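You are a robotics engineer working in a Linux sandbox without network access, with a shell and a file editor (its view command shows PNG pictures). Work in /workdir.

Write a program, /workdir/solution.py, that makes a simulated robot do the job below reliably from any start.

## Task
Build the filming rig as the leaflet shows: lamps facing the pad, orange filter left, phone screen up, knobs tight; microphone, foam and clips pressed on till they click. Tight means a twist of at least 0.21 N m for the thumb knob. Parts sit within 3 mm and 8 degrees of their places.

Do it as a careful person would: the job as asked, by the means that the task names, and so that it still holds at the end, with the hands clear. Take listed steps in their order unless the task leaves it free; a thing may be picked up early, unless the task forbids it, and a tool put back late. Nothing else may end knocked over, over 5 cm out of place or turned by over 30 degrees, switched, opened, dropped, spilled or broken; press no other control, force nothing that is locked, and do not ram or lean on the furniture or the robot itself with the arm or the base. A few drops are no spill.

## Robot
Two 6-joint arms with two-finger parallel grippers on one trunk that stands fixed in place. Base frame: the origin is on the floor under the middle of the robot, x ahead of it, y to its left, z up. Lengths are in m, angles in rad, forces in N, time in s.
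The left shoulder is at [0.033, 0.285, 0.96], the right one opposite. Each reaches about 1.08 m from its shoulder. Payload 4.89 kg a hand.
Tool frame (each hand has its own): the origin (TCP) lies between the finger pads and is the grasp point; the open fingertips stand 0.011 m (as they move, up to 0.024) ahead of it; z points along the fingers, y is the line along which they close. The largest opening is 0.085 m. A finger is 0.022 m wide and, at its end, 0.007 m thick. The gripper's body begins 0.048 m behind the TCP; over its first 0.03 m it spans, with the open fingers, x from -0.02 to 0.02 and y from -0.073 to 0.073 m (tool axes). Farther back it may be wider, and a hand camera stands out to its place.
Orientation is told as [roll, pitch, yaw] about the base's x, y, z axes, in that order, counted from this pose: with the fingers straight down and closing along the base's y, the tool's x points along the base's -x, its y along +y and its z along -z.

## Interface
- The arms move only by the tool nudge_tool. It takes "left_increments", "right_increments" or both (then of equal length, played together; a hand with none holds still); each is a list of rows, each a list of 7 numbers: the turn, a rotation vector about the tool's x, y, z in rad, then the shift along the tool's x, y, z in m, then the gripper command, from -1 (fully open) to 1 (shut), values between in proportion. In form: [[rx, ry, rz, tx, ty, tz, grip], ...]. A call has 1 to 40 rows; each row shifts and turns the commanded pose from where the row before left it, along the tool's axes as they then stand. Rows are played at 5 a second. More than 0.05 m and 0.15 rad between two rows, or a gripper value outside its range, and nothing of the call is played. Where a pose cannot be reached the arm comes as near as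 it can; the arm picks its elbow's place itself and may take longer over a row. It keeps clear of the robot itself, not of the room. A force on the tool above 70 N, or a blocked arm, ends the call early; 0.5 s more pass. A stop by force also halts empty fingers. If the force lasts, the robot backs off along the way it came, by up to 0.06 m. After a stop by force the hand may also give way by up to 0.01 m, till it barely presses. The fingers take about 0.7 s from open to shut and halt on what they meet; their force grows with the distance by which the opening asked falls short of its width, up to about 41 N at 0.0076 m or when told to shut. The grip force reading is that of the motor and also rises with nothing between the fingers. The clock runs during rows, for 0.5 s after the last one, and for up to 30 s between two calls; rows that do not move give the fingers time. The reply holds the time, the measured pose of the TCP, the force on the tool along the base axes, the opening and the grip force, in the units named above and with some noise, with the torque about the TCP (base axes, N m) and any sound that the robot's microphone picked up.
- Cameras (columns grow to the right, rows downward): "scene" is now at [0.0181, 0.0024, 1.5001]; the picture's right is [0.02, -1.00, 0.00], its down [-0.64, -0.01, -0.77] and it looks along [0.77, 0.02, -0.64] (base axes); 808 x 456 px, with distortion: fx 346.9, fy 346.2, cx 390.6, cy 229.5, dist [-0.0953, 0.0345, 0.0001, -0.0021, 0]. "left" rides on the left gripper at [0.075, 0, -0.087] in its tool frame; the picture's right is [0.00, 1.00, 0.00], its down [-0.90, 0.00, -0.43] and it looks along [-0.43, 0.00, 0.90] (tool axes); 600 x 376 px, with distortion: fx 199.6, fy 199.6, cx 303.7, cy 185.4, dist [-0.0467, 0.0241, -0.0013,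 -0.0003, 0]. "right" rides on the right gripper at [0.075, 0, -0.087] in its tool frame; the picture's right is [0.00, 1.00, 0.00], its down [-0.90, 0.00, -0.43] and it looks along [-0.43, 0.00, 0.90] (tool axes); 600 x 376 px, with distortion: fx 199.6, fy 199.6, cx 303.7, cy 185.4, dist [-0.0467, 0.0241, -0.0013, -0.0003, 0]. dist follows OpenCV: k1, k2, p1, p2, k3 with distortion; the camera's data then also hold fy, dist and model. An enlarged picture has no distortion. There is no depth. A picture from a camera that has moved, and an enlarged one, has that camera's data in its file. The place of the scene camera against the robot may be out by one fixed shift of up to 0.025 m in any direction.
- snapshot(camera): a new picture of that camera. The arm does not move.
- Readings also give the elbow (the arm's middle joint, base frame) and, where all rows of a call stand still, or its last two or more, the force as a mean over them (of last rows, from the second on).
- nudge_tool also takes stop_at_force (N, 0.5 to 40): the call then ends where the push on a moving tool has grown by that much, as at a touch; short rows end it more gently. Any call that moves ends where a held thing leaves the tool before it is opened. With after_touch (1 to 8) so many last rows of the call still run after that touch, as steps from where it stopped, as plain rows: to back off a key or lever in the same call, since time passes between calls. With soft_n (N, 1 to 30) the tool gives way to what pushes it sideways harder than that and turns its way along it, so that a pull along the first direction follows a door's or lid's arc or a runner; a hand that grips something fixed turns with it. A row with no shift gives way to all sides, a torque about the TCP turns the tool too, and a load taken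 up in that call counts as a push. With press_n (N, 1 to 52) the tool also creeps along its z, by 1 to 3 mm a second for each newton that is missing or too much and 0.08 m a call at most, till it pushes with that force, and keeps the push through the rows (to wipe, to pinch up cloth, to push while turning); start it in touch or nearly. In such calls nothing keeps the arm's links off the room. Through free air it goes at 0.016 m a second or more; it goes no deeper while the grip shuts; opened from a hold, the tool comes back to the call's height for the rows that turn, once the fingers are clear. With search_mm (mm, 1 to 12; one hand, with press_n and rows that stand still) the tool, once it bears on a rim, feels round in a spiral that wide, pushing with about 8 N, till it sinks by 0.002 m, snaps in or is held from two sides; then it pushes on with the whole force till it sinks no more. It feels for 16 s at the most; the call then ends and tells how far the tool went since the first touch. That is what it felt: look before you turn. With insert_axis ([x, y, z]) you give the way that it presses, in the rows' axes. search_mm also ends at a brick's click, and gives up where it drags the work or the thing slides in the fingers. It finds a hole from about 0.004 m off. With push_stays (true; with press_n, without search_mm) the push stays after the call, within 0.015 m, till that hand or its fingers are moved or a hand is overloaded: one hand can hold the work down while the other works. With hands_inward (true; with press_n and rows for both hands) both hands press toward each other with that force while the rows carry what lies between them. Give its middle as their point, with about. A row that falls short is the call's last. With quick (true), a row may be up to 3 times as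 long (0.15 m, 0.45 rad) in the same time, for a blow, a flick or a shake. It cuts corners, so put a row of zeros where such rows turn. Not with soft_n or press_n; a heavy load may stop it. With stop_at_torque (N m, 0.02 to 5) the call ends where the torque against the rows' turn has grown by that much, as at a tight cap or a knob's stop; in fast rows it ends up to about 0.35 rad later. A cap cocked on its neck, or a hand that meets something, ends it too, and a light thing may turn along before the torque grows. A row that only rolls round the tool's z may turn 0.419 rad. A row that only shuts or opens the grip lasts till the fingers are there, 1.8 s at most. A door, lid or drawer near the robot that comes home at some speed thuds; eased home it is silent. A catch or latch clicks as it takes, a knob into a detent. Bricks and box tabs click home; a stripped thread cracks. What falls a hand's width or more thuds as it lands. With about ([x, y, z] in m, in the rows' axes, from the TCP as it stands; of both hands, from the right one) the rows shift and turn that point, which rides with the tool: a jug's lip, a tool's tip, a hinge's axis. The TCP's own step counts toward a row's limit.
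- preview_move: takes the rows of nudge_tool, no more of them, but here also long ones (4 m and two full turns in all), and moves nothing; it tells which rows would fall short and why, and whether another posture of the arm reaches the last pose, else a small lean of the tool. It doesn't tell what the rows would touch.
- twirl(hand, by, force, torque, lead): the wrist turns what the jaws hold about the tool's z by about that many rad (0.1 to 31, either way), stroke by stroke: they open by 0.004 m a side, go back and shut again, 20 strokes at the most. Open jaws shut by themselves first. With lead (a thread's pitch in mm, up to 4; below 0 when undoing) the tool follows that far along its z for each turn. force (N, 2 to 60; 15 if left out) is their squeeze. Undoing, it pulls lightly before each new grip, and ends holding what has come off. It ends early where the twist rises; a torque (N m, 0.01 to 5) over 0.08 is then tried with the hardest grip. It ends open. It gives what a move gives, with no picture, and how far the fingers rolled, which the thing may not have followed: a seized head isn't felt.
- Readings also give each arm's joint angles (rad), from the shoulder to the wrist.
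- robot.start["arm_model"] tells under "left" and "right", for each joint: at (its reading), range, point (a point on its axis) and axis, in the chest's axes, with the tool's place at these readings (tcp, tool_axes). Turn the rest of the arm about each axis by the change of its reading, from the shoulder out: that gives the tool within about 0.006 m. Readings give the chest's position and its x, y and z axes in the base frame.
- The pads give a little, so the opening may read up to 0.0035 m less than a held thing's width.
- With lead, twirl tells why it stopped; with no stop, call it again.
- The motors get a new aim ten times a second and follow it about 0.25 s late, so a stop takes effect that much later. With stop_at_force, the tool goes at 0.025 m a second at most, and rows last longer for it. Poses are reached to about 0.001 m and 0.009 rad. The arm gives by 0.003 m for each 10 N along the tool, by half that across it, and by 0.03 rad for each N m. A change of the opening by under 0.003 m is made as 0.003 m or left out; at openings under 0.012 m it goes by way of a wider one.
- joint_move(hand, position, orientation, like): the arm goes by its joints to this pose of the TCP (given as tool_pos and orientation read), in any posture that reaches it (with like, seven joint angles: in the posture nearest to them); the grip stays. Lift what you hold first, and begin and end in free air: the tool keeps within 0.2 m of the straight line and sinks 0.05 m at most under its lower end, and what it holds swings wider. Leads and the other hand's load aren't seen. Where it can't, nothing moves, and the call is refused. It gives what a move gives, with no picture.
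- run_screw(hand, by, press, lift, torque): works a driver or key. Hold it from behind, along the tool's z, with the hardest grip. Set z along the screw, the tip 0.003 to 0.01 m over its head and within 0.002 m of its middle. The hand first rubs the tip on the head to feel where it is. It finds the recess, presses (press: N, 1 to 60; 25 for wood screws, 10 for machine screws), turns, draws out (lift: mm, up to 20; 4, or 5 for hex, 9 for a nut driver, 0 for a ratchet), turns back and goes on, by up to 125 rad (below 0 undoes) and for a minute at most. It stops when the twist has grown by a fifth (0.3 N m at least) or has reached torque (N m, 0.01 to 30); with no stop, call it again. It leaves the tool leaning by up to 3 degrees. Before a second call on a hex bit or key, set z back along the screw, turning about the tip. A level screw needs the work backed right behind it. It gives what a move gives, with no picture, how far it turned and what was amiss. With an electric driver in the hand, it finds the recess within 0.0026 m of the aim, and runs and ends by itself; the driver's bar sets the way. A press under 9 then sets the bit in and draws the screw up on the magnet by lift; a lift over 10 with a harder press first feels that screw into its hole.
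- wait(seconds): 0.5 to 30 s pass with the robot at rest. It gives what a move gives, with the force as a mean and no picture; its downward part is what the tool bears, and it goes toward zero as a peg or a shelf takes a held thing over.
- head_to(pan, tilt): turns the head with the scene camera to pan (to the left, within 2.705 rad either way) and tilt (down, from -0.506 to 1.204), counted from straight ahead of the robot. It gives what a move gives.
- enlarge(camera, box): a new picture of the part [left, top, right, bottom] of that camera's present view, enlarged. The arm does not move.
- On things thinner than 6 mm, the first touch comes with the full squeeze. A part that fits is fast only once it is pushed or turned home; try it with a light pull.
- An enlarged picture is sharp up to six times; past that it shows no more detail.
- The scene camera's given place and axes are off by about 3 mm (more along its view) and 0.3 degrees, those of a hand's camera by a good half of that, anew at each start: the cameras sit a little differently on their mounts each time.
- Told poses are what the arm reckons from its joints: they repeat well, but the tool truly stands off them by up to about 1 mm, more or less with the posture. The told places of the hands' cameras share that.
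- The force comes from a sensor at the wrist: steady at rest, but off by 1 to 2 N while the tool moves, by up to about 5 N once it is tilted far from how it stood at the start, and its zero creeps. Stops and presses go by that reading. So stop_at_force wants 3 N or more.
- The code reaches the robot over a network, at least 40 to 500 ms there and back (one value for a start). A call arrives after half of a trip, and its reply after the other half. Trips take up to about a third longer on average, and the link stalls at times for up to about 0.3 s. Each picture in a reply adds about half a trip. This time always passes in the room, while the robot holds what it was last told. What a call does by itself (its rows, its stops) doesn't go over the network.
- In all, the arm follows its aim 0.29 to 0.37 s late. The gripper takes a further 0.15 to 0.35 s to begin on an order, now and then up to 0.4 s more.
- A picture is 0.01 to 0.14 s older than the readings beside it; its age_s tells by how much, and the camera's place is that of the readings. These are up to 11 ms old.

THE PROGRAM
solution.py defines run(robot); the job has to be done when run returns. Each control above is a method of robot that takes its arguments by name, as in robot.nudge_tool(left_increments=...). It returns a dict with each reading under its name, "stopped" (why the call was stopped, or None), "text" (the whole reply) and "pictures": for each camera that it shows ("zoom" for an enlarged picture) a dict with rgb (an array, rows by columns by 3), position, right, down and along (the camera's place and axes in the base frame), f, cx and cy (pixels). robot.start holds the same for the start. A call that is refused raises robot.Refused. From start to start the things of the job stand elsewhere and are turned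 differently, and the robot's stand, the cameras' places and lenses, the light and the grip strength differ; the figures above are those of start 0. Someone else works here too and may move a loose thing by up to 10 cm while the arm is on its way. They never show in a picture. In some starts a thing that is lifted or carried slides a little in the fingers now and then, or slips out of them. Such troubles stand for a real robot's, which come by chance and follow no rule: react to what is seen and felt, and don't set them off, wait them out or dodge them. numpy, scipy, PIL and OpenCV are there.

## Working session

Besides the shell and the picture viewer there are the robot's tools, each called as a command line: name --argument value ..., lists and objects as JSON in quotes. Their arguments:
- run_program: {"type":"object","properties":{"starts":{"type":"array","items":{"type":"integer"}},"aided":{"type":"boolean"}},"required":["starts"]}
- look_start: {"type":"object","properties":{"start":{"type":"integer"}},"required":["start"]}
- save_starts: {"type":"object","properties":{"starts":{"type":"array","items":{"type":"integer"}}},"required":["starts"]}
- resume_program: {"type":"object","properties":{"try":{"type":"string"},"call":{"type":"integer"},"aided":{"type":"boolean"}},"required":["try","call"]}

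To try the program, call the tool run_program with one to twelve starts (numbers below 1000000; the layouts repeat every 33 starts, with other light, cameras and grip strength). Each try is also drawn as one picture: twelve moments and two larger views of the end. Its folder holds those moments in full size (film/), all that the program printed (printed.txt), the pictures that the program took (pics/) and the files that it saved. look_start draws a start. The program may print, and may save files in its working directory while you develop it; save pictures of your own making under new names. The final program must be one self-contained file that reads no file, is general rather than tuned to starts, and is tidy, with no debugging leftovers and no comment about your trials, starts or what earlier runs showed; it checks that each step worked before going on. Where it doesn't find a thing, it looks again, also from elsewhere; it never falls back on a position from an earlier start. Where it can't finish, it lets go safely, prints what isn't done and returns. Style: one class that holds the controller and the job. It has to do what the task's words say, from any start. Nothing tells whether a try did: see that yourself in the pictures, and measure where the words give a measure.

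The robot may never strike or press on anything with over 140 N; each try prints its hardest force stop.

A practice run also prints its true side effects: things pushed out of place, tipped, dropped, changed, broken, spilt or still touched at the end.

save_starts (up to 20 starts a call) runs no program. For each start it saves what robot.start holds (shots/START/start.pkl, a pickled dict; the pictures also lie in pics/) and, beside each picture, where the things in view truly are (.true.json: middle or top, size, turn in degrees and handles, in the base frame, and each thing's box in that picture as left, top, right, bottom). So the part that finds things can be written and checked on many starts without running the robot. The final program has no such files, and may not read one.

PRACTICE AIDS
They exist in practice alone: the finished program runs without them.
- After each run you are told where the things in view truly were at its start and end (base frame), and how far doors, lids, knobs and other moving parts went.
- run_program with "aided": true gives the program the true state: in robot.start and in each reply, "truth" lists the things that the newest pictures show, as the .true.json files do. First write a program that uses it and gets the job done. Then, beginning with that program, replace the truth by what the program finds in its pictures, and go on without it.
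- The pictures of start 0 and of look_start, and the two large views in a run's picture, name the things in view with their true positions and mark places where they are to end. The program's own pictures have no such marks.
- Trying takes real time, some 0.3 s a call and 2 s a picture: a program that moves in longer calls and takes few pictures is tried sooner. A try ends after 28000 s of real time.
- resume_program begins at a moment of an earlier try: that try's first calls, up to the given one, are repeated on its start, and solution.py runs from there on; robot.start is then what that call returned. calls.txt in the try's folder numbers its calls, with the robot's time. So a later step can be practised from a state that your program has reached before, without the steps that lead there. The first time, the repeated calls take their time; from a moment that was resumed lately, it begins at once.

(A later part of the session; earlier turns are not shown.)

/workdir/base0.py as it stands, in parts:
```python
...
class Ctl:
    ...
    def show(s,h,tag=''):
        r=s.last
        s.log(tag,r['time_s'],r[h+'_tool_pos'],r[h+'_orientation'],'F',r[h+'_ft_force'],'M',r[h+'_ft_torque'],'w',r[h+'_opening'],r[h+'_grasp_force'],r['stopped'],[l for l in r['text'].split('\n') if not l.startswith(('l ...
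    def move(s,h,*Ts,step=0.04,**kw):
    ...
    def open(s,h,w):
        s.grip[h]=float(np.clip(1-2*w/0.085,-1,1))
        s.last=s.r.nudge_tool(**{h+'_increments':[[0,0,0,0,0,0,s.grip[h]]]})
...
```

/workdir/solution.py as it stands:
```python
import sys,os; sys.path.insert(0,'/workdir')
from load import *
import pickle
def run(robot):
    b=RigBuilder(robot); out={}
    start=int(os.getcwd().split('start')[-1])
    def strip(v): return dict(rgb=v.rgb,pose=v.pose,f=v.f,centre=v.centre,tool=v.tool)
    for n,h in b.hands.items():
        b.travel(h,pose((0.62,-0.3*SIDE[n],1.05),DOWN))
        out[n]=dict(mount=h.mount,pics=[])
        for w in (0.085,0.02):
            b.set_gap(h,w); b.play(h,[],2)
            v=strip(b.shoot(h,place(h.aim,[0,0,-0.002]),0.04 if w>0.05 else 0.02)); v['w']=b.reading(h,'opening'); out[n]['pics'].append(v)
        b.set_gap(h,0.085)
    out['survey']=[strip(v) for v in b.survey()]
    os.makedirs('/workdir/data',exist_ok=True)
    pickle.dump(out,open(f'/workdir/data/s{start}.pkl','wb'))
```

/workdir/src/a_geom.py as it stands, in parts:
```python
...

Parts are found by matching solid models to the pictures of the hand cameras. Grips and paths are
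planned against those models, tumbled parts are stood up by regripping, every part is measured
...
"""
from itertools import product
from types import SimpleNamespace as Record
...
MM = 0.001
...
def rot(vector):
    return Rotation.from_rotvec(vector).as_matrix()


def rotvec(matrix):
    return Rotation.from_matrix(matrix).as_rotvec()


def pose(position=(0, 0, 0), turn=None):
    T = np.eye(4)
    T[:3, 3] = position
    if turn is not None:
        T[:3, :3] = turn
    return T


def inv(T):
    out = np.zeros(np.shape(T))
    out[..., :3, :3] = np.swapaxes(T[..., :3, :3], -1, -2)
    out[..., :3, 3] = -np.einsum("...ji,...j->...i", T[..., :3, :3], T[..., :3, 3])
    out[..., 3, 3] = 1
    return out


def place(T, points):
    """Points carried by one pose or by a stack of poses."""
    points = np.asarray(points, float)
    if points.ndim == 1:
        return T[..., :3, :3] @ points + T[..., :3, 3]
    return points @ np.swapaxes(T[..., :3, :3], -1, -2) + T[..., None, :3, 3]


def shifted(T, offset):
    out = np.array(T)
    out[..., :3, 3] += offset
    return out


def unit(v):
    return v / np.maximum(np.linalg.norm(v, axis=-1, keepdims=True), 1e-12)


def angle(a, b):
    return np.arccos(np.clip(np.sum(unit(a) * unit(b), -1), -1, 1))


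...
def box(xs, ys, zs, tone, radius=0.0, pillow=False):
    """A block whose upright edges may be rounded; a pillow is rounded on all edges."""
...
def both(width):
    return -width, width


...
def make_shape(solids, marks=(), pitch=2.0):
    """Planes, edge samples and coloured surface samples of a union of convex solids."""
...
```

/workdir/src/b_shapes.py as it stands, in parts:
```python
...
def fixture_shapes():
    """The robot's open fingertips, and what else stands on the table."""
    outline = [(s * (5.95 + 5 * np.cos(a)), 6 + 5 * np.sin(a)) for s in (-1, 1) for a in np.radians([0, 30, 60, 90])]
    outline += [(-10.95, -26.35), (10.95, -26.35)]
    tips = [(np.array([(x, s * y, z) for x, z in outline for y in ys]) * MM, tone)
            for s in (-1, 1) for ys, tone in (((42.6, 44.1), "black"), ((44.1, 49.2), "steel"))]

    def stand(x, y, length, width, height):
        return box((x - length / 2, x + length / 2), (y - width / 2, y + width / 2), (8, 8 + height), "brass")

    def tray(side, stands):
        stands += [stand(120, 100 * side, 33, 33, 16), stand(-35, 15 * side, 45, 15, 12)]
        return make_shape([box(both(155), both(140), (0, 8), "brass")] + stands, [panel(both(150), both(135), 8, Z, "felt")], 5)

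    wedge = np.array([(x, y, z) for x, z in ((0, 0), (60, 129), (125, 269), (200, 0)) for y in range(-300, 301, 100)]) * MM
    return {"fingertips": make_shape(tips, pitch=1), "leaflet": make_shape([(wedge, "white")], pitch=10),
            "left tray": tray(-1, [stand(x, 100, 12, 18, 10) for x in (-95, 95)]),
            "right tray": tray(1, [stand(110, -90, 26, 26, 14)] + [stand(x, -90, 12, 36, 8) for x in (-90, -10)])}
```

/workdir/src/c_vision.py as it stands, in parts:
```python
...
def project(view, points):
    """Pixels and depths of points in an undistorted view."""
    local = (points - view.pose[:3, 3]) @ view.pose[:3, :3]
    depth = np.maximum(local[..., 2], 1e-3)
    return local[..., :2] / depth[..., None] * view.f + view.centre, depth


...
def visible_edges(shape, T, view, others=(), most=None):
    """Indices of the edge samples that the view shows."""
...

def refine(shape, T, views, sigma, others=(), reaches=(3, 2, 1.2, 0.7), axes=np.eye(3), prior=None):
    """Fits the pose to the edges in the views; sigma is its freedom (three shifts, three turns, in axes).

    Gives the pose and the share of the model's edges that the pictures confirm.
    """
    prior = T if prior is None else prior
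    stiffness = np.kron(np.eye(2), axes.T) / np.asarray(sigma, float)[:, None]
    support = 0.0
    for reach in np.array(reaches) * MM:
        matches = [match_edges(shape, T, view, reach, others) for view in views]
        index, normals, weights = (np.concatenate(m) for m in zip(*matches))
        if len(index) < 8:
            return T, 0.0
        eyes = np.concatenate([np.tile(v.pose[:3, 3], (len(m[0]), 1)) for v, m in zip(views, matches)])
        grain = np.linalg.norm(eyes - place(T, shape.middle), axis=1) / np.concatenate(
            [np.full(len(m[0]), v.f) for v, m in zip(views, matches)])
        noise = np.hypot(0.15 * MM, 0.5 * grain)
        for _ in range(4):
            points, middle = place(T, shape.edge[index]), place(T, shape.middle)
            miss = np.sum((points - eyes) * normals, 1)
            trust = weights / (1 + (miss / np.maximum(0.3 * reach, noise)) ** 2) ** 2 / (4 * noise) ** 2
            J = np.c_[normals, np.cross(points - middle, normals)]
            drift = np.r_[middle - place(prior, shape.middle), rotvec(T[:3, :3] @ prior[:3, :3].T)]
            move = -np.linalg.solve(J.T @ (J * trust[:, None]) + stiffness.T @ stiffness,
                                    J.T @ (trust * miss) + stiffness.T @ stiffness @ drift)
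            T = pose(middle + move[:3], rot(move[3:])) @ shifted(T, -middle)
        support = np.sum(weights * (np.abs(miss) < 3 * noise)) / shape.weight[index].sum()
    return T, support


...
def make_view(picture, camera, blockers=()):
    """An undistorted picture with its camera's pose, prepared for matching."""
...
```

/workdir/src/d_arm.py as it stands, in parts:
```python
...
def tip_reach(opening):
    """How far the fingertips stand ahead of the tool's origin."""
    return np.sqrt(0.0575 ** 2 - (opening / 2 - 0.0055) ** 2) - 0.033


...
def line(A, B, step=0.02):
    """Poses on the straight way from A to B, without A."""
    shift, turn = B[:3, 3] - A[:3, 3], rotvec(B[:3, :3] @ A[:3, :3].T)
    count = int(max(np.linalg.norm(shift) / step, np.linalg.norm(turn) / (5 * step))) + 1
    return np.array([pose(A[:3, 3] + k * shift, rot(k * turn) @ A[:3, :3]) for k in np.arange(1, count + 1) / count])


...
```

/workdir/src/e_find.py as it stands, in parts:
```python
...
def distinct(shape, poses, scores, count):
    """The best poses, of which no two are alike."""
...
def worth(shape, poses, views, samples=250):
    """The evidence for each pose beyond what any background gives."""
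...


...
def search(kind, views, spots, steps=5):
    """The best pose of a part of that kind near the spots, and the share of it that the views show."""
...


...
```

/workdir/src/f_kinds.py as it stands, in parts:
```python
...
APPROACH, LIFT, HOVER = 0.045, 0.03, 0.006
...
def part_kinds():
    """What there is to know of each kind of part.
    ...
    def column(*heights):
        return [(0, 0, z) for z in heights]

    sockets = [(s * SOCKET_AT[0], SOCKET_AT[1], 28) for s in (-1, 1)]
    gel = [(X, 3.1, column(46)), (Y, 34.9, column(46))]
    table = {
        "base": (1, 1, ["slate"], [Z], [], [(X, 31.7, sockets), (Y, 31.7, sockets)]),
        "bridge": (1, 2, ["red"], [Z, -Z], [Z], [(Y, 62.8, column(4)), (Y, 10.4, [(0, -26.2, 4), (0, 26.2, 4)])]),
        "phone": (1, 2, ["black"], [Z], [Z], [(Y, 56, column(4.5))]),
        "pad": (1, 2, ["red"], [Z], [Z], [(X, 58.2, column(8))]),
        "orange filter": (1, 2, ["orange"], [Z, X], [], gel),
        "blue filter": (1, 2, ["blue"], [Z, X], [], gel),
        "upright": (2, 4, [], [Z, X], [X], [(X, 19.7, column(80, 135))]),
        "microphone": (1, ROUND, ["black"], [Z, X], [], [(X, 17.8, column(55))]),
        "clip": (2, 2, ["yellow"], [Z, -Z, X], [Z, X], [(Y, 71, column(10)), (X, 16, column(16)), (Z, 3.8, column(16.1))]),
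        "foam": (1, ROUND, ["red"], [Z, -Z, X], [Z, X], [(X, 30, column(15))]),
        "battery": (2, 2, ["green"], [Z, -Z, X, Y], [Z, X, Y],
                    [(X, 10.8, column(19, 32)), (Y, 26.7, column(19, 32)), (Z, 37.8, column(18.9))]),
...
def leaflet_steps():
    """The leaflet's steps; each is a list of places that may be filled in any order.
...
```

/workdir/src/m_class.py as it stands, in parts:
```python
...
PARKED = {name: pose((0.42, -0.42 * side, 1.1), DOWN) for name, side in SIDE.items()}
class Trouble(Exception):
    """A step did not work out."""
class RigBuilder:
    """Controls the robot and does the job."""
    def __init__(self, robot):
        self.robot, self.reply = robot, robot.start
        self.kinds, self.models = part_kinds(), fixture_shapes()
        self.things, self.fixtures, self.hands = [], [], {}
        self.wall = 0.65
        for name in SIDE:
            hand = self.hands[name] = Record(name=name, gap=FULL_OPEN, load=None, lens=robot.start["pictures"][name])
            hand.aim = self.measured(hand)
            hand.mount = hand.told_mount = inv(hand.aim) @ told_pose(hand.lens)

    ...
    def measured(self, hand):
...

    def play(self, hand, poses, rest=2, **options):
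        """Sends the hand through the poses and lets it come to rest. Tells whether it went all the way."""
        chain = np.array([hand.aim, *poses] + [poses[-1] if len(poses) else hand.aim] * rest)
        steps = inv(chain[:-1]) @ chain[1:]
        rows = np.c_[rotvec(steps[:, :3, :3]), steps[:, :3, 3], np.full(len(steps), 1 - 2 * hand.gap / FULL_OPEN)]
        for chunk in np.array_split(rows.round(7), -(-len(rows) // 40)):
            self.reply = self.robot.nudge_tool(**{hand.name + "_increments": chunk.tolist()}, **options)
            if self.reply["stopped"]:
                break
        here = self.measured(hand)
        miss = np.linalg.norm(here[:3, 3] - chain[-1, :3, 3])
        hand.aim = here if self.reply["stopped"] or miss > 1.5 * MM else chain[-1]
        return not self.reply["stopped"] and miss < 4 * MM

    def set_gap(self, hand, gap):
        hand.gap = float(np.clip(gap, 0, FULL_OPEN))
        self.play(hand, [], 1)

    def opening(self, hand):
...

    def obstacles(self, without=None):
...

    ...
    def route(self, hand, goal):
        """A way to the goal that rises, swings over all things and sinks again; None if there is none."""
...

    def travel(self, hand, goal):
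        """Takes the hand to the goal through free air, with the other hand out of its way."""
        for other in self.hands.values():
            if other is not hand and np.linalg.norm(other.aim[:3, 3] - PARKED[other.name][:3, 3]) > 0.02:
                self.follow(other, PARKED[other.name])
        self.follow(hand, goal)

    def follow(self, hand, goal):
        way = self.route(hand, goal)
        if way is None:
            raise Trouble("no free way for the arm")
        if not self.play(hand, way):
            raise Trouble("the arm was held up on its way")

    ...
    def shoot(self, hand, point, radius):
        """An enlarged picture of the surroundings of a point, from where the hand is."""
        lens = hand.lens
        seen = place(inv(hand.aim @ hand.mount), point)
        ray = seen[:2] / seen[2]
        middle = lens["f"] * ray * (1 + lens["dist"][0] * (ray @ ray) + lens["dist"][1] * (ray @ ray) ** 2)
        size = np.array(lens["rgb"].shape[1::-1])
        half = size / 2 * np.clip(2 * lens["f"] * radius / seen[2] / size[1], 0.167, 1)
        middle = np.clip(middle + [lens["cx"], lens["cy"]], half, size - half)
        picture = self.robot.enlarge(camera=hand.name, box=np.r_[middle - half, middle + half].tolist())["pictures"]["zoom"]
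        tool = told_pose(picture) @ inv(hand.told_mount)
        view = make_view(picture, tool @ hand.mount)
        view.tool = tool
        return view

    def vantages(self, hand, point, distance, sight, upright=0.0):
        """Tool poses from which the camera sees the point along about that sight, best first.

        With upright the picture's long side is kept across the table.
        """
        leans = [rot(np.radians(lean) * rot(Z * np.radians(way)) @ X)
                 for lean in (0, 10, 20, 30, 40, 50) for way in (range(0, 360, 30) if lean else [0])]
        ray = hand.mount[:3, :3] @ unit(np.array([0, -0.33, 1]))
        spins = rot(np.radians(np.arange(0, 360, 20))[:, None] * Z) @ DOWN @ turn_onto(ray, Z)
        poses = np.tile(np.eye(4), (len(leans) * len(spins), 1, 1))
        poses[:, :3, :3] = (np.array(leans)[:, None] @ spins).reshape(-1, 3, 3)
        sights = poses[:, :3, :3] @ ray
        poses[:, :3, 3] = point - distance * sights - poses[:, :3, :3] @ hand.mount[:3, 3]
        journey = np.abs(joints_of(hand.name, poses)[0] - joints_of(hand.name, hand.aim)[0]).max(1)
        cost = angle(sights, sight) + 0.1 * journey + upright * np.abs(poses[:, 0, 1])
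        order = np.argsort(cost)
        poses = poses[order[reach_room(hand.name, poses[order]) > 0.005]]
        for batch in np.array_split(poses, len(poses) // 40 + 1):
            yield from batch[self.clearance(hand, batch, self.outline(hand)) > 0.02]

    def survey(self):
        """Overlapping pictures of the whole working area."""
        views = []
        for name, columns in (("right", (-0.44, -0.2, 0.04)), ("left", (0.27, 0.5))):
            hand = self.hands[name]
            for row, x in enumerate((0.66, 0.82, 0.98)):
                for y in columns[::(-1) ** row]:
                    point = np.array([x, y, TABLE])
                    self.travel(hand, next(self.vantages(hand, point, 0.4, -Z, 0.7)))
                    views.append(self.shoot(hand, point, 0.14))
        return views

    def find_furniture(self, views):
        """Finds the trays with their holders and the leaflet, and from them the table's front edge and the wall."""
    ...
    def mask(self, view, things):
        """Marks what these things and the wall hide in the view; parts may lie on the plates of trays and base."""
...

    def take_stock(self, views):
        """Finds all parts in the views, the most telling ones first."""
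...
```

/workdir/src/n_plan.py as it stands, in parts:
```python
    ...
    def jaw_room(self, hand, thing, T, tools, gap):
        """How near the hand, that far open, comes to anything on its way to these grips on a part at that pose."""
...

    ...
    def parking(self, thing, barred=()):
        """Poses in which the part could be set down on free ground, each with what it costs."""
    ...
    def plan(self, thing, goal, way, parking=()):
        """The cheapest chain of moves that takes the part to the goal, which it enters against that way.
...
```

View /workdir/tmp/a.png

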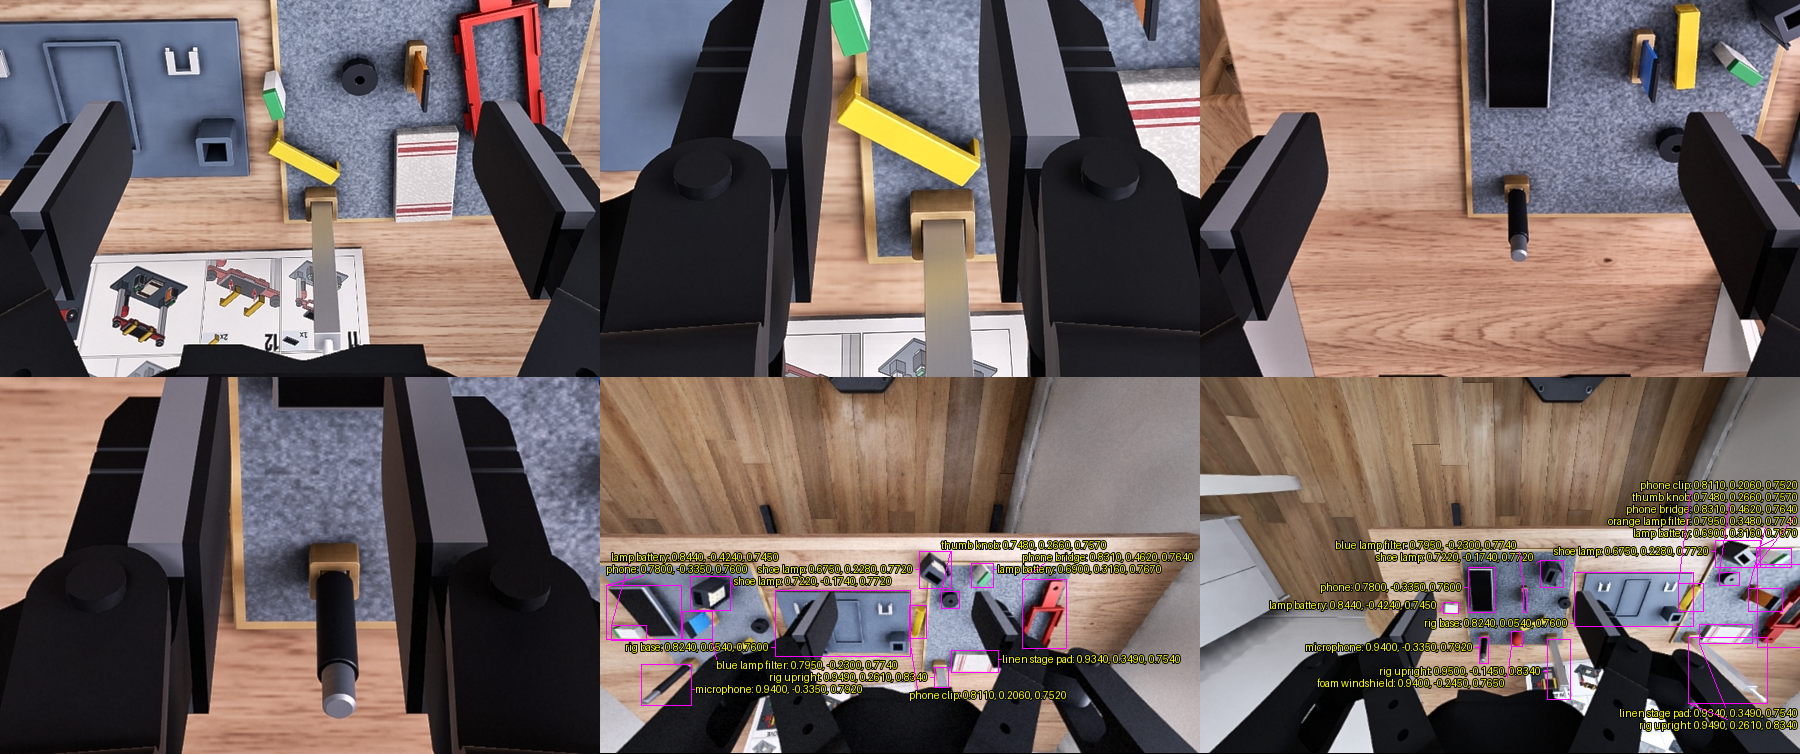

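```bash
cd /workdir; python - <<'E'
s=open('src/b_shapes.py').read()
s=s.replace('''    return {"fingertips": make_shape(tips, pitch=1),''','''    finger = [(np.array([(x, y, z - 11) for x, z in outline for y in (0, 7)]) * MM, "black"),
              box(both(7.5), (7, 14), (-45, -8), "black"), box(both(19.5), (1, 30), (-75, -38), "black")]
    return {"finger": make_shape(finger, pitch=5), "palm": make_shape([box(both(20), both(38), (-130, -48), "black")], pitch=10),
            "fingertips": make_shape(tips, pitch=1),''').replace('''"""The robot's open fingertips, and what else stands on the table."""''','''"""The parts of a hand that its camera sees, and what else stands on the table."""''')
open('src/b_shapes.py','w').write(s)
s=open('src/f_kinds.py').read()
s=s.replace('''[(X, 58.2, column(8))]''','''[(X, 58.2, [(0, y, 8) for y in (-28, 0, 28)])]''').replace('''[(Y, 56, column(4.5))]''','''[(Y, 56, [(x, 0, 4.5) for x in (-28, 0, 28)])]''')
open('src/f_kinds.py','w').write(s)
s=open('src/c_vision.py').read()
s=s.replace("axes=np.eye(3), prior=None):","axes=np.eye(3), pivot=None):").replace('''    prior = T if prior is None else prior
''','''    prior, pivot = T, shape.middle if pivot is None else pivot
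''').replace("points, middle = place(T, shape.edge[index]), place(T, shape.middle)","points, middle = place(T, shape.edge[index]), place(T, pivot)").replace("middle - place(prior, shape.middle)","middle - place(prior, pivot)")
s=s.replace("three turns, in axes).","three turns about the pivot, in axes).")
s=s.replace('''        grain = np.linalg.norm(eyes - place(T, shape.middle), axis=1)''','''        grain = np.linalg.norm(eyes - place(T, shape.edge[index]), axis=1)''')
open('src/c_vision.py','w').write(s)

s=open('src/m_class.py').read()
s=s.replace('''        self.wall = 0.65
''','''        self.wall, self.steps = 0.65, leaflet_steps()
''')
s=s.replace('''            if self.reply["stopped"]:
                break
''','''            log("   play", hand.name, len(chunk), options, brief(self, hand, chain[-1]))  #D
            if self.reply["stopped"]:
                break
''')
s=s.replace('''    def set_gap(self''','''    def creep(self, hand, goal, force, step):
        """Goes straight to the goal in steps of that length, but stops at a touch. Tells whether it got there."""
        return self.play(hand, line(hand.aim, goal, step), stop_at_force=force)

    def set_gap(self''')
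a=s.index("        view = make_view(picture, tool @ hand.mount)"); b=s.index("    def vantages")
s=s[:a]+'''        gap = self.opening(hand)
        blockers = [(self.models["finger"], tool @ pose((0, side * gap / 2, tip_reach(gap)), rot(Z * np.pi * (side < 0))))
                    for side in (-1, 1)] + [(self.models["palm"], tool)]
        view = make_view(picture, tool @ hand.mount, blockers)
        view.tool = tool
        return view

    def calibrate(self, hand):
        """Finds how the hand's camera really sits, from where it sees the open fingertips."""
        view = self.shoot(hand, place(hand.aim, -0.002 * Z), 0.04)
        view.blockers = []
        T, support = refine(self.models["fingertips"], view.tool, [view], [0.003] * 3 + [0.004] * 3, reaches=(5, 4, 3, 2, 1.2, 0.7, 0.4))
        log("calibrate", hand.name, support, 1000 * (inv(T) @ view.pose - hand.mount)[:3, 3])  #D
        if support > 0.6:
            hand.mount = inv(T) @ view.pose
        return support > 0.6

'''+s[b:]
s=s.replace('''                    views.append(self.shoot(hand, point, 0.14))
''','''                    hand.calibrated = hand.calibrated or self.calibrate(hand)
                    views.append(self.shoot(hand, point, 0.14))
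''').replace("load=None, lens=","load=None, calibrated=False, lens=")
s+='''
    def others(self, thing):
        """The things around this one, as they may hide it."""
        return [(other.shape, other.pose) for other in self.obstacles(thing)
                if not any(other is hand.load for hand in self.hands.values())]

    def look_around(self, hand, point, radius, distance, count, lean=0.45):
        """Pictures of a place from several sides."""
        views, outward = [], unit((point - SHOULDER * [1, SIDE[hand.name], 1]) * [1, 1, 0])
        for way in np.linspace(-1.3, 1.3, count):
            sight = rot(lean * np.cross(rot(way * Z) @ outward, Z)) @ -Z
            for goal in islice(self.vantages(hand, point, distance, sight), 6):
                if self.route(hand, goal) is not None:
                    self.travel(hand, goal)
                    views.append(self.shoot(hand, point, radius))
                    break
        return views

    def nearest_hand(self, point):
        return self.hands["left" if point[1] > 0 else "right"]

    def inspect(self, thing):
        """Looks closely at a loose part and finds how it lies. Tells whether it is there."""
        shape, point = thing.shape, place(thing.pose, thing.shape.middle)
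        views = self.look_around(self.nearest_hand(point), point, shape.radius + 0.015, max(0.19, 2 * shape.radius + 0.03), 2)
        for view in views:
            self.mask(view, [other for other in self.obstacles(thing) if not other.shape.high[2] > 0.1])
        T, share = search(thing.kind, views, [point], 3)
        T, support = refine(shape, T, views, [0.002] * 3 + [0.03] * 3, self.others(thing), (2, 1.2, 0.7, 0.5))
        log("inspect", thing.kind.name, "share %.2f support %.2f" % (share, support), moved(thing.pose, T, shape), lying(T, shape)); show("inspect", views, [(shape, T)])  #D
        if support > 0.35:
            thing.pose = T
        return support > 0.35
'''
open('src/m_class.py','w').write(s)
s=open('src/a_geom.py').read()
s=s.replace("from itertools import product","from itertools import islice, product")
open('src/a_geom.py','w').write(s)
E
cat > src/o_act.py <<'E'

    # ------------------------------------------------------------ taking and giving

    def widest_gap(self, hand, thing, tool, width, margins):
        """The widest opening that the surroundings allow for this grip."""
        gaps = np.minimum(width + 2 * MM * np.array(margins), FULL_OPEN)
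        rooms = np.array([self.jaw_room(hand, thing, thing.pose, tool[None], gap)[0] for gap in gaps])
        return gaps[np.argmax(rooms >= min(rooms.max(), 2.5 * MM))]

    def pick(self, thing, move):
        """Takes the part by the planned grip and lifts it."""
        hand, shape = move.hand, thing.shape
        tool = thing.pose @ move.grip
        self.clear_way(hand)
        self.set_gap(hand, self.widest_gap(hand, thing, tool, move.width, (10, 7, 5, 3.5)))
        self.travel(hand, tool @ pose(-APPROACH * Z))
        view = self.shoot(hand, place(thing.pose, shape.middle), shape.radius + 0.005)
        T, support = refine(shape, thing.pose, [view], [0.002, 0.002, 0.0005, 0.01, 0.01, 0.02], self.others(thing))
        log("pick", thing.kind.name, hand.name, "gap %.1f" % (1000 * hand.gap), "support %.2f" % support, moved(thing.pose, T, shape)); show("pick", [view], [(shape, T)])  #D
        if support < 0.3:
            raise Trouble("it is not where it was")
        thing.pose = T
        tool = T @ move.grip
        self.play(hand, line(hand.aim, tool @ pose(-APPROACH * Z)), 0)
        if not self.creep(hand, tool, 8, 0.005):
            raise Trouble("the fingers met something on their way")
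        self.set_gap(hand, 0)
        self.play(hand, [], 2)
        if not -0.008 < self.opening(hand) - move.width < 0.002:
            raise Trouble("the fingers did not close on it")
        hand.load, hand.hold, hand.width = thing, inv(move.grip), self.opening(hand)
        if not self.creep(hand, shifted(hand.aim, LIFT * Z), 20, 0.005):
            raise Trouble("it is stuck")
        self.measure_hold(hand)

    def measure_hold(self, hand, view=None):
        """Finds how the part sits in the hand. Gives how far that has changed."""
        shape = hand.load.shape
        if abs(self.opening(hand) - hand.width) > 2 * MM:
            raise Trouble("it slipped out of the fingers")
        view = view or self.shoot(hand, place(hand.aim @ hand.hold, shape.middle), shape.radius + 0.005)
        pads = np.array([0, 0, tip_reach(hand.width) - 0.006])
        slides = [pose(pads + [x, 0, z], rot(turn * Y)) @ pose(-pads) @ hand.hold
                  for x, z in product(np.arange(-4, 5) * 2.5 * MM, repeat=2) for turn in np.arange(-6, 7) * 0.05]
        guesses = view.tool @ np.array(slides)
        guesses = [view.tool @ hand.hold, *distinct(shape, guesses, worth(shape, guesses, [view]), 2)]
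        fits = [refine(shape, T, [view], [0.0015, 0.0005, 0.0015, 0.012, 0.04, 0.012], (), (2.5, 1.5, 1, 0.6, 0.4),
                       view.tool[:3, :3], place(inv(T) @ view.tool, pads)) for T in guesses]
        T, support = fits[np.argmax([fit[1] + 0.06 * (k == 0) for k, fit in enumerate(fits)])]
        log("hold", np.array([f[1] for f in fits]), moved(hand.hold, inv(view.tool) @ T, shape), "open %.1f" % (1000 * self.opening(hand))); show("hold", [view], [(shape, T)])  #D
        hand.hold = inv(view.tool) @ T

    def release(self, hand):
        """Lets go of the part where it is and draws the hand back."""
        thing, hand.load = hand.load, None
        thing.pose = self.measured(hand) @ hand.hold
        self.set_gap(hand, self.widest_gap(hand, thing, hand.aim, hand.width + MM, (7, 5, 3.5, 2)))
        self.play(hand, [], 2)
        self.play(hand, line(hand.aim, hand.aim @ pose(-APPROACH * Z), 0.012))

    def park(self, hand, target):
        """Sets the held part down in that pose."""
        self.travel(hand, shifted(target, 0.015 * Z) @ inv(hand.hold))
        self.measure_hold(hand)
        tool = target @ inv(hand.hold)
        self.play(hand, line(hand.aim, shifted(tool, 4 * MM * Z), 0.005), 0)
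        self.creep(hand, shifted(tool, -0.7 * MM * Z), 4, MM)
        self.release(hand)

    def fit(self, hand, spot, target):
        """Brings the held part to its place in the rig."""
        thing, host = hand.load, spot.host.part
        at = inv(host.pose) @ target
        self.travel(hand, shifted(target, host.pose[:3, :3] @ spot.way + HOVER * Z) @ inv(hand.hold))
        for _ in range(3):
            entry = shifted(host.pose @ at, host.pose[:3, :3] @ spot.way)
            view = self.shoot(hand, place(entry, thing.shape.middle * [1, 1, 0.6]), thing.shape.radius + 0.015)
            self.measure_hold(hand, view)
            T, support = refine(host.shape, host.pose, [view], [0.002, 0.002, 0.0007, 0.004, 0.004, 0.01],
                                self.others(host) + [(thing.shape, view.tool @ hand.hold)], (3, 2, 1.2, 0.7, 0.5), pivot=(at[:3, 3] + spot.way))
            log("host", host.kind.name, "support %.2f" % support, moved(host.pose @ at, T @ at, thing.shape)); show("host", [view], [(host.shape, T)], [(thing.shape, view.tool @ hand.hold)])  #D
            host.pose = T
            target, way = T @ at, T[:3, :3] @ spot.way
            before = hand.aim
            self.play(hand, line(hand.aim, shifted(target, way + HOVER * Z) @ inv(hand.hold), 0.004))
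            if np.abs(place(before @ hand.hold, thing.shape.corners) - place(hand.aim @ hand.hold, thing.shape.corners)).max() < 2.5 * MM:
                break
        tool = target @ inv(hand.hold)
        if thing.kind.name == "lamp":
            self.creep(hand, shifted(tool, way - 3 * MM * Z), 4, MM)
            self.play(hand, [], 3)
            log("touch", offset(self, hand, target))  #D
            tool[2, 3] = self.measured(hand)[2, 3] + 0.6 * MM
            self.play(hand, line(hand.aim, shifted(tool, way + 2 * MM * Z)), 1)
            self.play(hand, line(hand.aim, shifted(tool, way)), 1)
        self.creep(hand, shifted(tool, -unit(way) * 0.012), 8, 1.5 * MM)
        self.play(hand, [], 3)
        log("IN", offset(self, hand, target))  #D
        if thing.kind.name in ("microphone", "foam", "clip"):
            self.creep(hand, shifted(hand.aim, -unit(way) * 0.016), 30, MM)
            self.play(hand, [], 3)
            log("PRESSED", offset(self, hand, target))  #D
        if thing.kind.name == "knob":
            for _ in range(3):
                self.reply = self.robot.twirl(hand=hand.name, by=30, force=15, torque=0.3, lead=1.25)
                log("twirl", self.reply["text"])  #D
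                hand.aim = self.measured(hand)
                log("TWIRLED", offset(self, hand, target))  #D
                break
        self.measure_hold(hand) if thing.kind.name != "knob" else None
        self.release(hand)
        view = self.shoot(hand, place(target, thing.shape.middle), thing.shape.radius + 0.02)
        H, host_support = refine(host.shape, host.pose, [view], [0.002, 0.002, 0.0007, 0.004, 0.004, 0.01],
                                 self.others(host), (3, 2, 1.2, 0.7, 0.5), pivot=(at[:3, 3] + spot.way))
        T, support = refine(thing.shape, thing.pose, [view], [0.001, 0.001, 0.002, 0.02, 0.02, 0.02], self.others(thing), (3, 2, 1.2, 0.7, 0.5))
        log("RESULT", spot.name, "%.2f %.2f" % (host_support, support), moved(at, inv(H) @ T, thing.shape)); show("result", [view], [(thing.shape, T), (host.shape, H)])  #D
        thing.pose, thing.fitted, spot.part = host.pose @ inv(H) @ T, True, thing

    # ------------------------------------------------------------ the job

    def bring(self, thing, spot):
        """Takes a part to its place, by way of regrips where it needs them."""
        for _ in range(4):
            self.inspect(thing)
            host = spot.host.part.pose
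            cost, move = self.plan(thing, host @ spot.at, host[:3, :3] @ spot.way)
            if cost > 2:
                cost, move = self.plan(thing, host @ spot.at, host[:3, :3] @ spot.way, self.parking(thing))
            if move is None:
                raise Trouble("no grip serves")
            log("PLAN", spot.name, "%.2f" % cost, move.hand.name, move.count, "tilt", np.degrees([angle((T @ move.grip)[:3, 2], -Z) for T in (thing.pose, move.target)]), "w", move.width)  #D
            self.pick(thing, move)
            if move.last:
                return self.fit(move.hand, spot, move.target)
            self.park(move.hand, move.target)

    def prepare(self):
        views = self.survey()
        self.find_furniture(views)
        self.take_stock(views)
        self.steps[0][0].part = self.base
        self.base.fitted = True
        point = place(self.base.pose, self.base.shape.middle)
        views = self.look_around(self.nearest_hand(point), point, 0.13, 0.26, 2, 0.3)
        T, support = refine(self.base.shape, self.base.pose, views, [0.004, 0.004, 0.0005, 1e-3, 1e-3, 0.02], self.others(self.base), (4, 3, 2, 1.2, 0.7))
        log("base", support, moved(self.base.pose, T, self.base.shape))  #D
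        self.base.pose = T

    def build(self):
        if not self.things:
            self.prepare()
        for step in self.steps:
            for spot in sorted(step, key=lambda spot: -(spot.host.part.pose @ spot.at)[1, 3] if spot.host else 0):
                if spot.part is None:
                    checkpoint(self, spot.name)  #D
                    thing = max((t for t in self.things if t.kind.name == spot.kind and not t.fitted), key=lambda t: t.pose[1, 3])
                    self.bring(thing, spot)
        self.travel(self.hands["left"], PARKED["left"])


def run(robot):
    RigBuilder(robot).build()
E
python - <<'E'
s=open('/workdir/src/m_class.py').read()
a=s.index("    def travel("); b=s.index("    def follow(")
s=s[:a]+'''    def clear_way(self, hand):
        """Takes the other hand out of this one's way."""
        for other in self.hands.values():
            if other is not hand and np.linalg.norm(other.aim[:3, 3] - PARKED[other.name][:3, 3]) > 0.02:
                self.follow(other, PARKED[other.name])

    def travel(self, hand, goal):
        """Takes the hand to the goal through free air."""
        self.clear_way(hand)
        self.follow(hand, goal)

'''+s[b:]
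open('/workdir/src/m_class.py','w').write(s)
E
cat > dbg.py <<'E'
# executed after the sources in dev runs: logging, overlays, checkpoints
import os,pickle,time,json,traceback,re
_LOG=None; _N=[0]; _CALLS=[0]; _T=[0.0]; _T0=time.time(); TRY=os.path.basename(os.getcwd())
def log(*a):
    global _LOG
    if _LOG is None: _LOG=open(f'/workdir/logs/{TRY}.log' if 'start' in TRY else os.devnull,'w',buffering=1)
    print('%4d %5.0f'%(_CALLS[0],_T[0]),*[('%.2f'%x if isinstance(x,float) else x) for x in a],file=_LOG)
def moved(A,B,shape):
    return 'd %s r %s'%(((place(B,shape.middle)-place(A,shape.middle))*1000).round(1),np.degrees(rotvec(B[:3,:3]@A[:3,:3].T)).round(1))
def lying(T,shape):
    return 'at %s up %s low %.1f'%((place(T,shape.middle)*1000).round(),T[2,:3].round(2),1000*place(T,shape.corners)[:,2].min())
def offset(b,hand,target):
    T=inv(target)@b.measured(hand)@hand.hold
    return 'off %s r %s F %s'%((T[:3,3]*1000).round(1),np.degrees(rotvec(T[:3,:3])).round(1),np.round(b.reply.get(hand.name+'_mean force',b.reply[hand.name+'_ft_force']),1))
def brief(b,hand,goal):
    M=b.measured(hand); r=b.reply
    extra=[k+'='+str(v) for k,v in r.items() if v and not k.startswith(('left_','right_','chest','head')) and k not in('text','pictures','time_s')]
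    return 'miss %s %s F %s open %.1f %s'%(((M[:3,3]-goal[:3,3])*1000).round(1),np.degrees(rotvec(M[:3,:3]@goal[:3,:3].T)).round(1),np.round(r[hand.name+'_ft_force'],1),1000*r[hand.name+'_opening'],' '.join(extra))
def show(tag,views,things,others=()):
    if 'start' not in TRY: return
    os.makedirs('ov',exist_ok=True)
    for k,view in enumerate(views):
        im=np.ascontiguousarray(view.rgb[...,::-1])
        for j,(sh,T) in enumerate(things):
            i=visible_edges(sh,T,view,others)
            for u,v in project(view,place(T,sh.edge[i]))[0]: cv2.circle(im,(int(u*8),int(v*8)),8,((0,255,0),(255,0,255))[j%2],-1,cv2.LINE_AA,3)
        cv2.putText(im,'%s %d %s'%(TRY,_CALLS[0],tag),(3,14),0,.5,(0,0,0),3); cv2.putText(im,'%s %d %s'%(TRY,_CALLS[0],tag),(3,14),0,.5,(0,255,255))
        cv2.imwrite('ov/%04d_%s%d.jpg'%(_CALLS[0],tag,k),im,[1,88])
    pickle.dump(([dict(rgb=cv2.imencode('.png',v.rgb)[1],pose=v.pose,f=v.f,centre=v.centre,tool=v.tool,blockers=[T for _,T in v.blockers]) for v in views],[T for _,T in things]),open('ov/%04d_%s.pkl'%(_CALLS[0],tag),'wb'))
class _P(pickle.Pickler):
    def persistent_id(s,o): return s.ids.get(id(o))
def _table(b):
    t={'kind:'+n:k for n,k in b.kinds.items()}; t.update({'shape:'+n:k.shape for n,k in b.kinds.items()}); t.update({'model:'+n:k for n,k in b.models.items()}); return t
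def checkpoint(b,name):
    log('==== checkpoint',name,'real %.0f cpu %.0f'%(time.time()-_T0,time.process_time()))
    if 'start' not in TRY: return
    os.makedirs('ck',exist_ok=True)
    p=_P(open('ck/%d.pkl'%_CALLS[0],'wb')); p.ids={id(v):k for k,v in _table(b).items()}
    p.dump({k:v for k,v in vars(b).items() if k not in('robot','kinds','models')})
def restore(b,f):
    t=_table(b); u=type('U',(pickle.Unpickler,),dict(persistent_load=lambda s,k:t[k]))(open(f,'rb')); vars(b).update(u.load())
class Proxy:
    def __init__(s,r): s.r=r; s.start=r.start; s.Refused=r.Refused
    def __getattr__(s,n):
        def f(**k):
            _CALLS[0]+=1; r=getattr(s.r,n)(**k); _T[0]=r.get('time_s',_T[0])
            m=re.findall(r'(?im)^.*(?:sound|heard|click|thud|crack).*$',r['text'])
            if m: log('   HEARD',[x[:200] for x in m])
            return r
        return f
def run(robot):
    R=json.load(open('/workdir/resume.json')) if os.path.exists('/workdir/resume.json') else {}
    s=TRY.split('start')[-1]
    try:
        if s in R and robot.start.get('time_s',1)>0:
            b=RigBuilder.__new__(RigBuilder); b.robot=Proxy(robot); b.kinds,b.models=part_kinds(),fixture_shapes()
            restore(b,'/workdir/runs/%s/ck/%d.pkl'%tuple(R[s])); _CALLS[0]=R[s][1]
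            for st,new in zip(b.steps,leaflet_steps()):
                for a,c in zip(st,new): vars(a).update({k:v for k,v in vars(c).items() if k not in('host','part')})
        else: b=RigBuilder(Proxy(robot))
        b.build()
        checkpoint(b,'end')
    except Exception:
        log(traceback.format_exc()); print(traceback.format_exc()[-300:])
E
cat > load.py <<'E'
import glob as _g
SRC=''.join(open(f).read() for f in sorted(_g.glob('/workdir/src/*.py')))+open('/workdir/dbg.py').read()
import linecache; linecache.cache['rig']=(len(SRC),None,SRC.splitlines(True),'rig')
exec(compile(SRC,'rig','exec'))
np.set_printoptions(precision=2,suppress=True,linewidth=170)
E
cat > devsolution.py <<'E'
import os
os.environ['OMP_NUM_THREADS']=os.environ['OPENBLAS_NUM_THREADS']='1'
import sys; sys.path.insert(0,'/workdir')
from load import run
E
cp devsolution.py solution.py; mkdir -p logs; python -c "import findtest; print('ok')"
```

```text
ok
```

run_program --starts '[15]'

```text
start 15: the program ran to its end; ended at 254 s after 99 calls; force stops 0; side effects: rig foam is still touched; picture: runs/012_start15/film.png
truly, at the start (base frame, m): rig base middle [0.798, 0.137, 0.76], turned 175.0 degrees; linen stage pad middle [0.862, 0.456, 0.754], turned -84.0 degrees; shoe lamp middle [0.648, 0.325, 0.772], turned 147.0 degrees; lamp battery middle [0.635, 0.435, 0.767], turned 135.0 degrees; orange lamp filter middle [0.74, 0.431, 0.774], turned -86.0 degrees; rig upright middle [0.9, 0.356, 0.834], turned -86.0 degrees; shoe lamp middle [0.67, -0.128, 0.772], turned 121.0 degrees; lamp battery middle [0.76, -0.096, 0.767], turned -83.0 degrees; blue lamp filter middle [0.76, -0.141, 0.774], turned -87.0 degrees; rig upright middle [0.91,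 -0.047, 0.834], turned -87.0 degrees; phone bridge middle [0.705, 0.538, 0.754], turned -173.0 degrees; phone middle [0.751, -0.246, 0.76], turned 3.0 degrees; microphone middle [0.911, -0.237, 0.792], turned -87.0 degrees; foam windshield middle [0.676, -0.057, 0.765], turned 135.0 degrees; thumb knob middle [0.734, 0.342, 0.757], turned 34.0 degrees; phone clip middle [0.807, 0.331, 0.753], turned -18.0 degrees
truly, at the end (base frame, m): rig base middle [0.798, 0.137, 0.76], turned 175.0 degrees; linen stage pad middle [0.798, 0.147, 0.756], turned -5.0 degrees; shoe lamp middle [0.648, 0.325, 0.772], turned 147.0 degrees; lamp battery middle [0.635, 0.435, 0.767], turned 135.0 degrees; orange lamp filter middle [0.74, 0.431, 0.774], turned -86.0 degrees; rig upright middle [0.9, 0.356, 0.834], turned -86.0 degrees; shoe lamp middle [0.67, -0.128, 0.772], turned 121.0 degrees; lamp battery middle [0.76, -0.096, 0.767], turned -83.0 degrees; blue lamp filter middle [0.76, -0.141, 0.774], turned -87.0 degrees; rig upright middle [0.91, -0.047, 0.834], turned -87.0 degrees; phone bridge middle [0.705, 0.538, 0.754], turned -173.0 degrees; phone middle [0.751, -0.246, 0.76], turned 3.0 degrees; microphone middle [0.737, 0.078, 0.794], turned 91.0 degrees; foam windshield middle [0.678, -0.057, 0.765], turned 135.0 degrees; thumb knob middle [0.734, 0.342, 0.757], turned 34.0 degrees; phone clip middle [0.807, 0.331, 0.753], turned -18.0 degrees
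g", line 1419, in build
    self.bring(thing, spot)
    ~~~~~~~~~~^^^^^^^^^^^^^
  File "rig", line 1394, in bring
    self.pick(thing, move)
    ~~~~~~~~~^^^^^^^^^^^^^
  File "rig", line 1292, in pick
    raise Trouble("the fingers did not close on it")
load.Trouble: the fingers did not close on it
```

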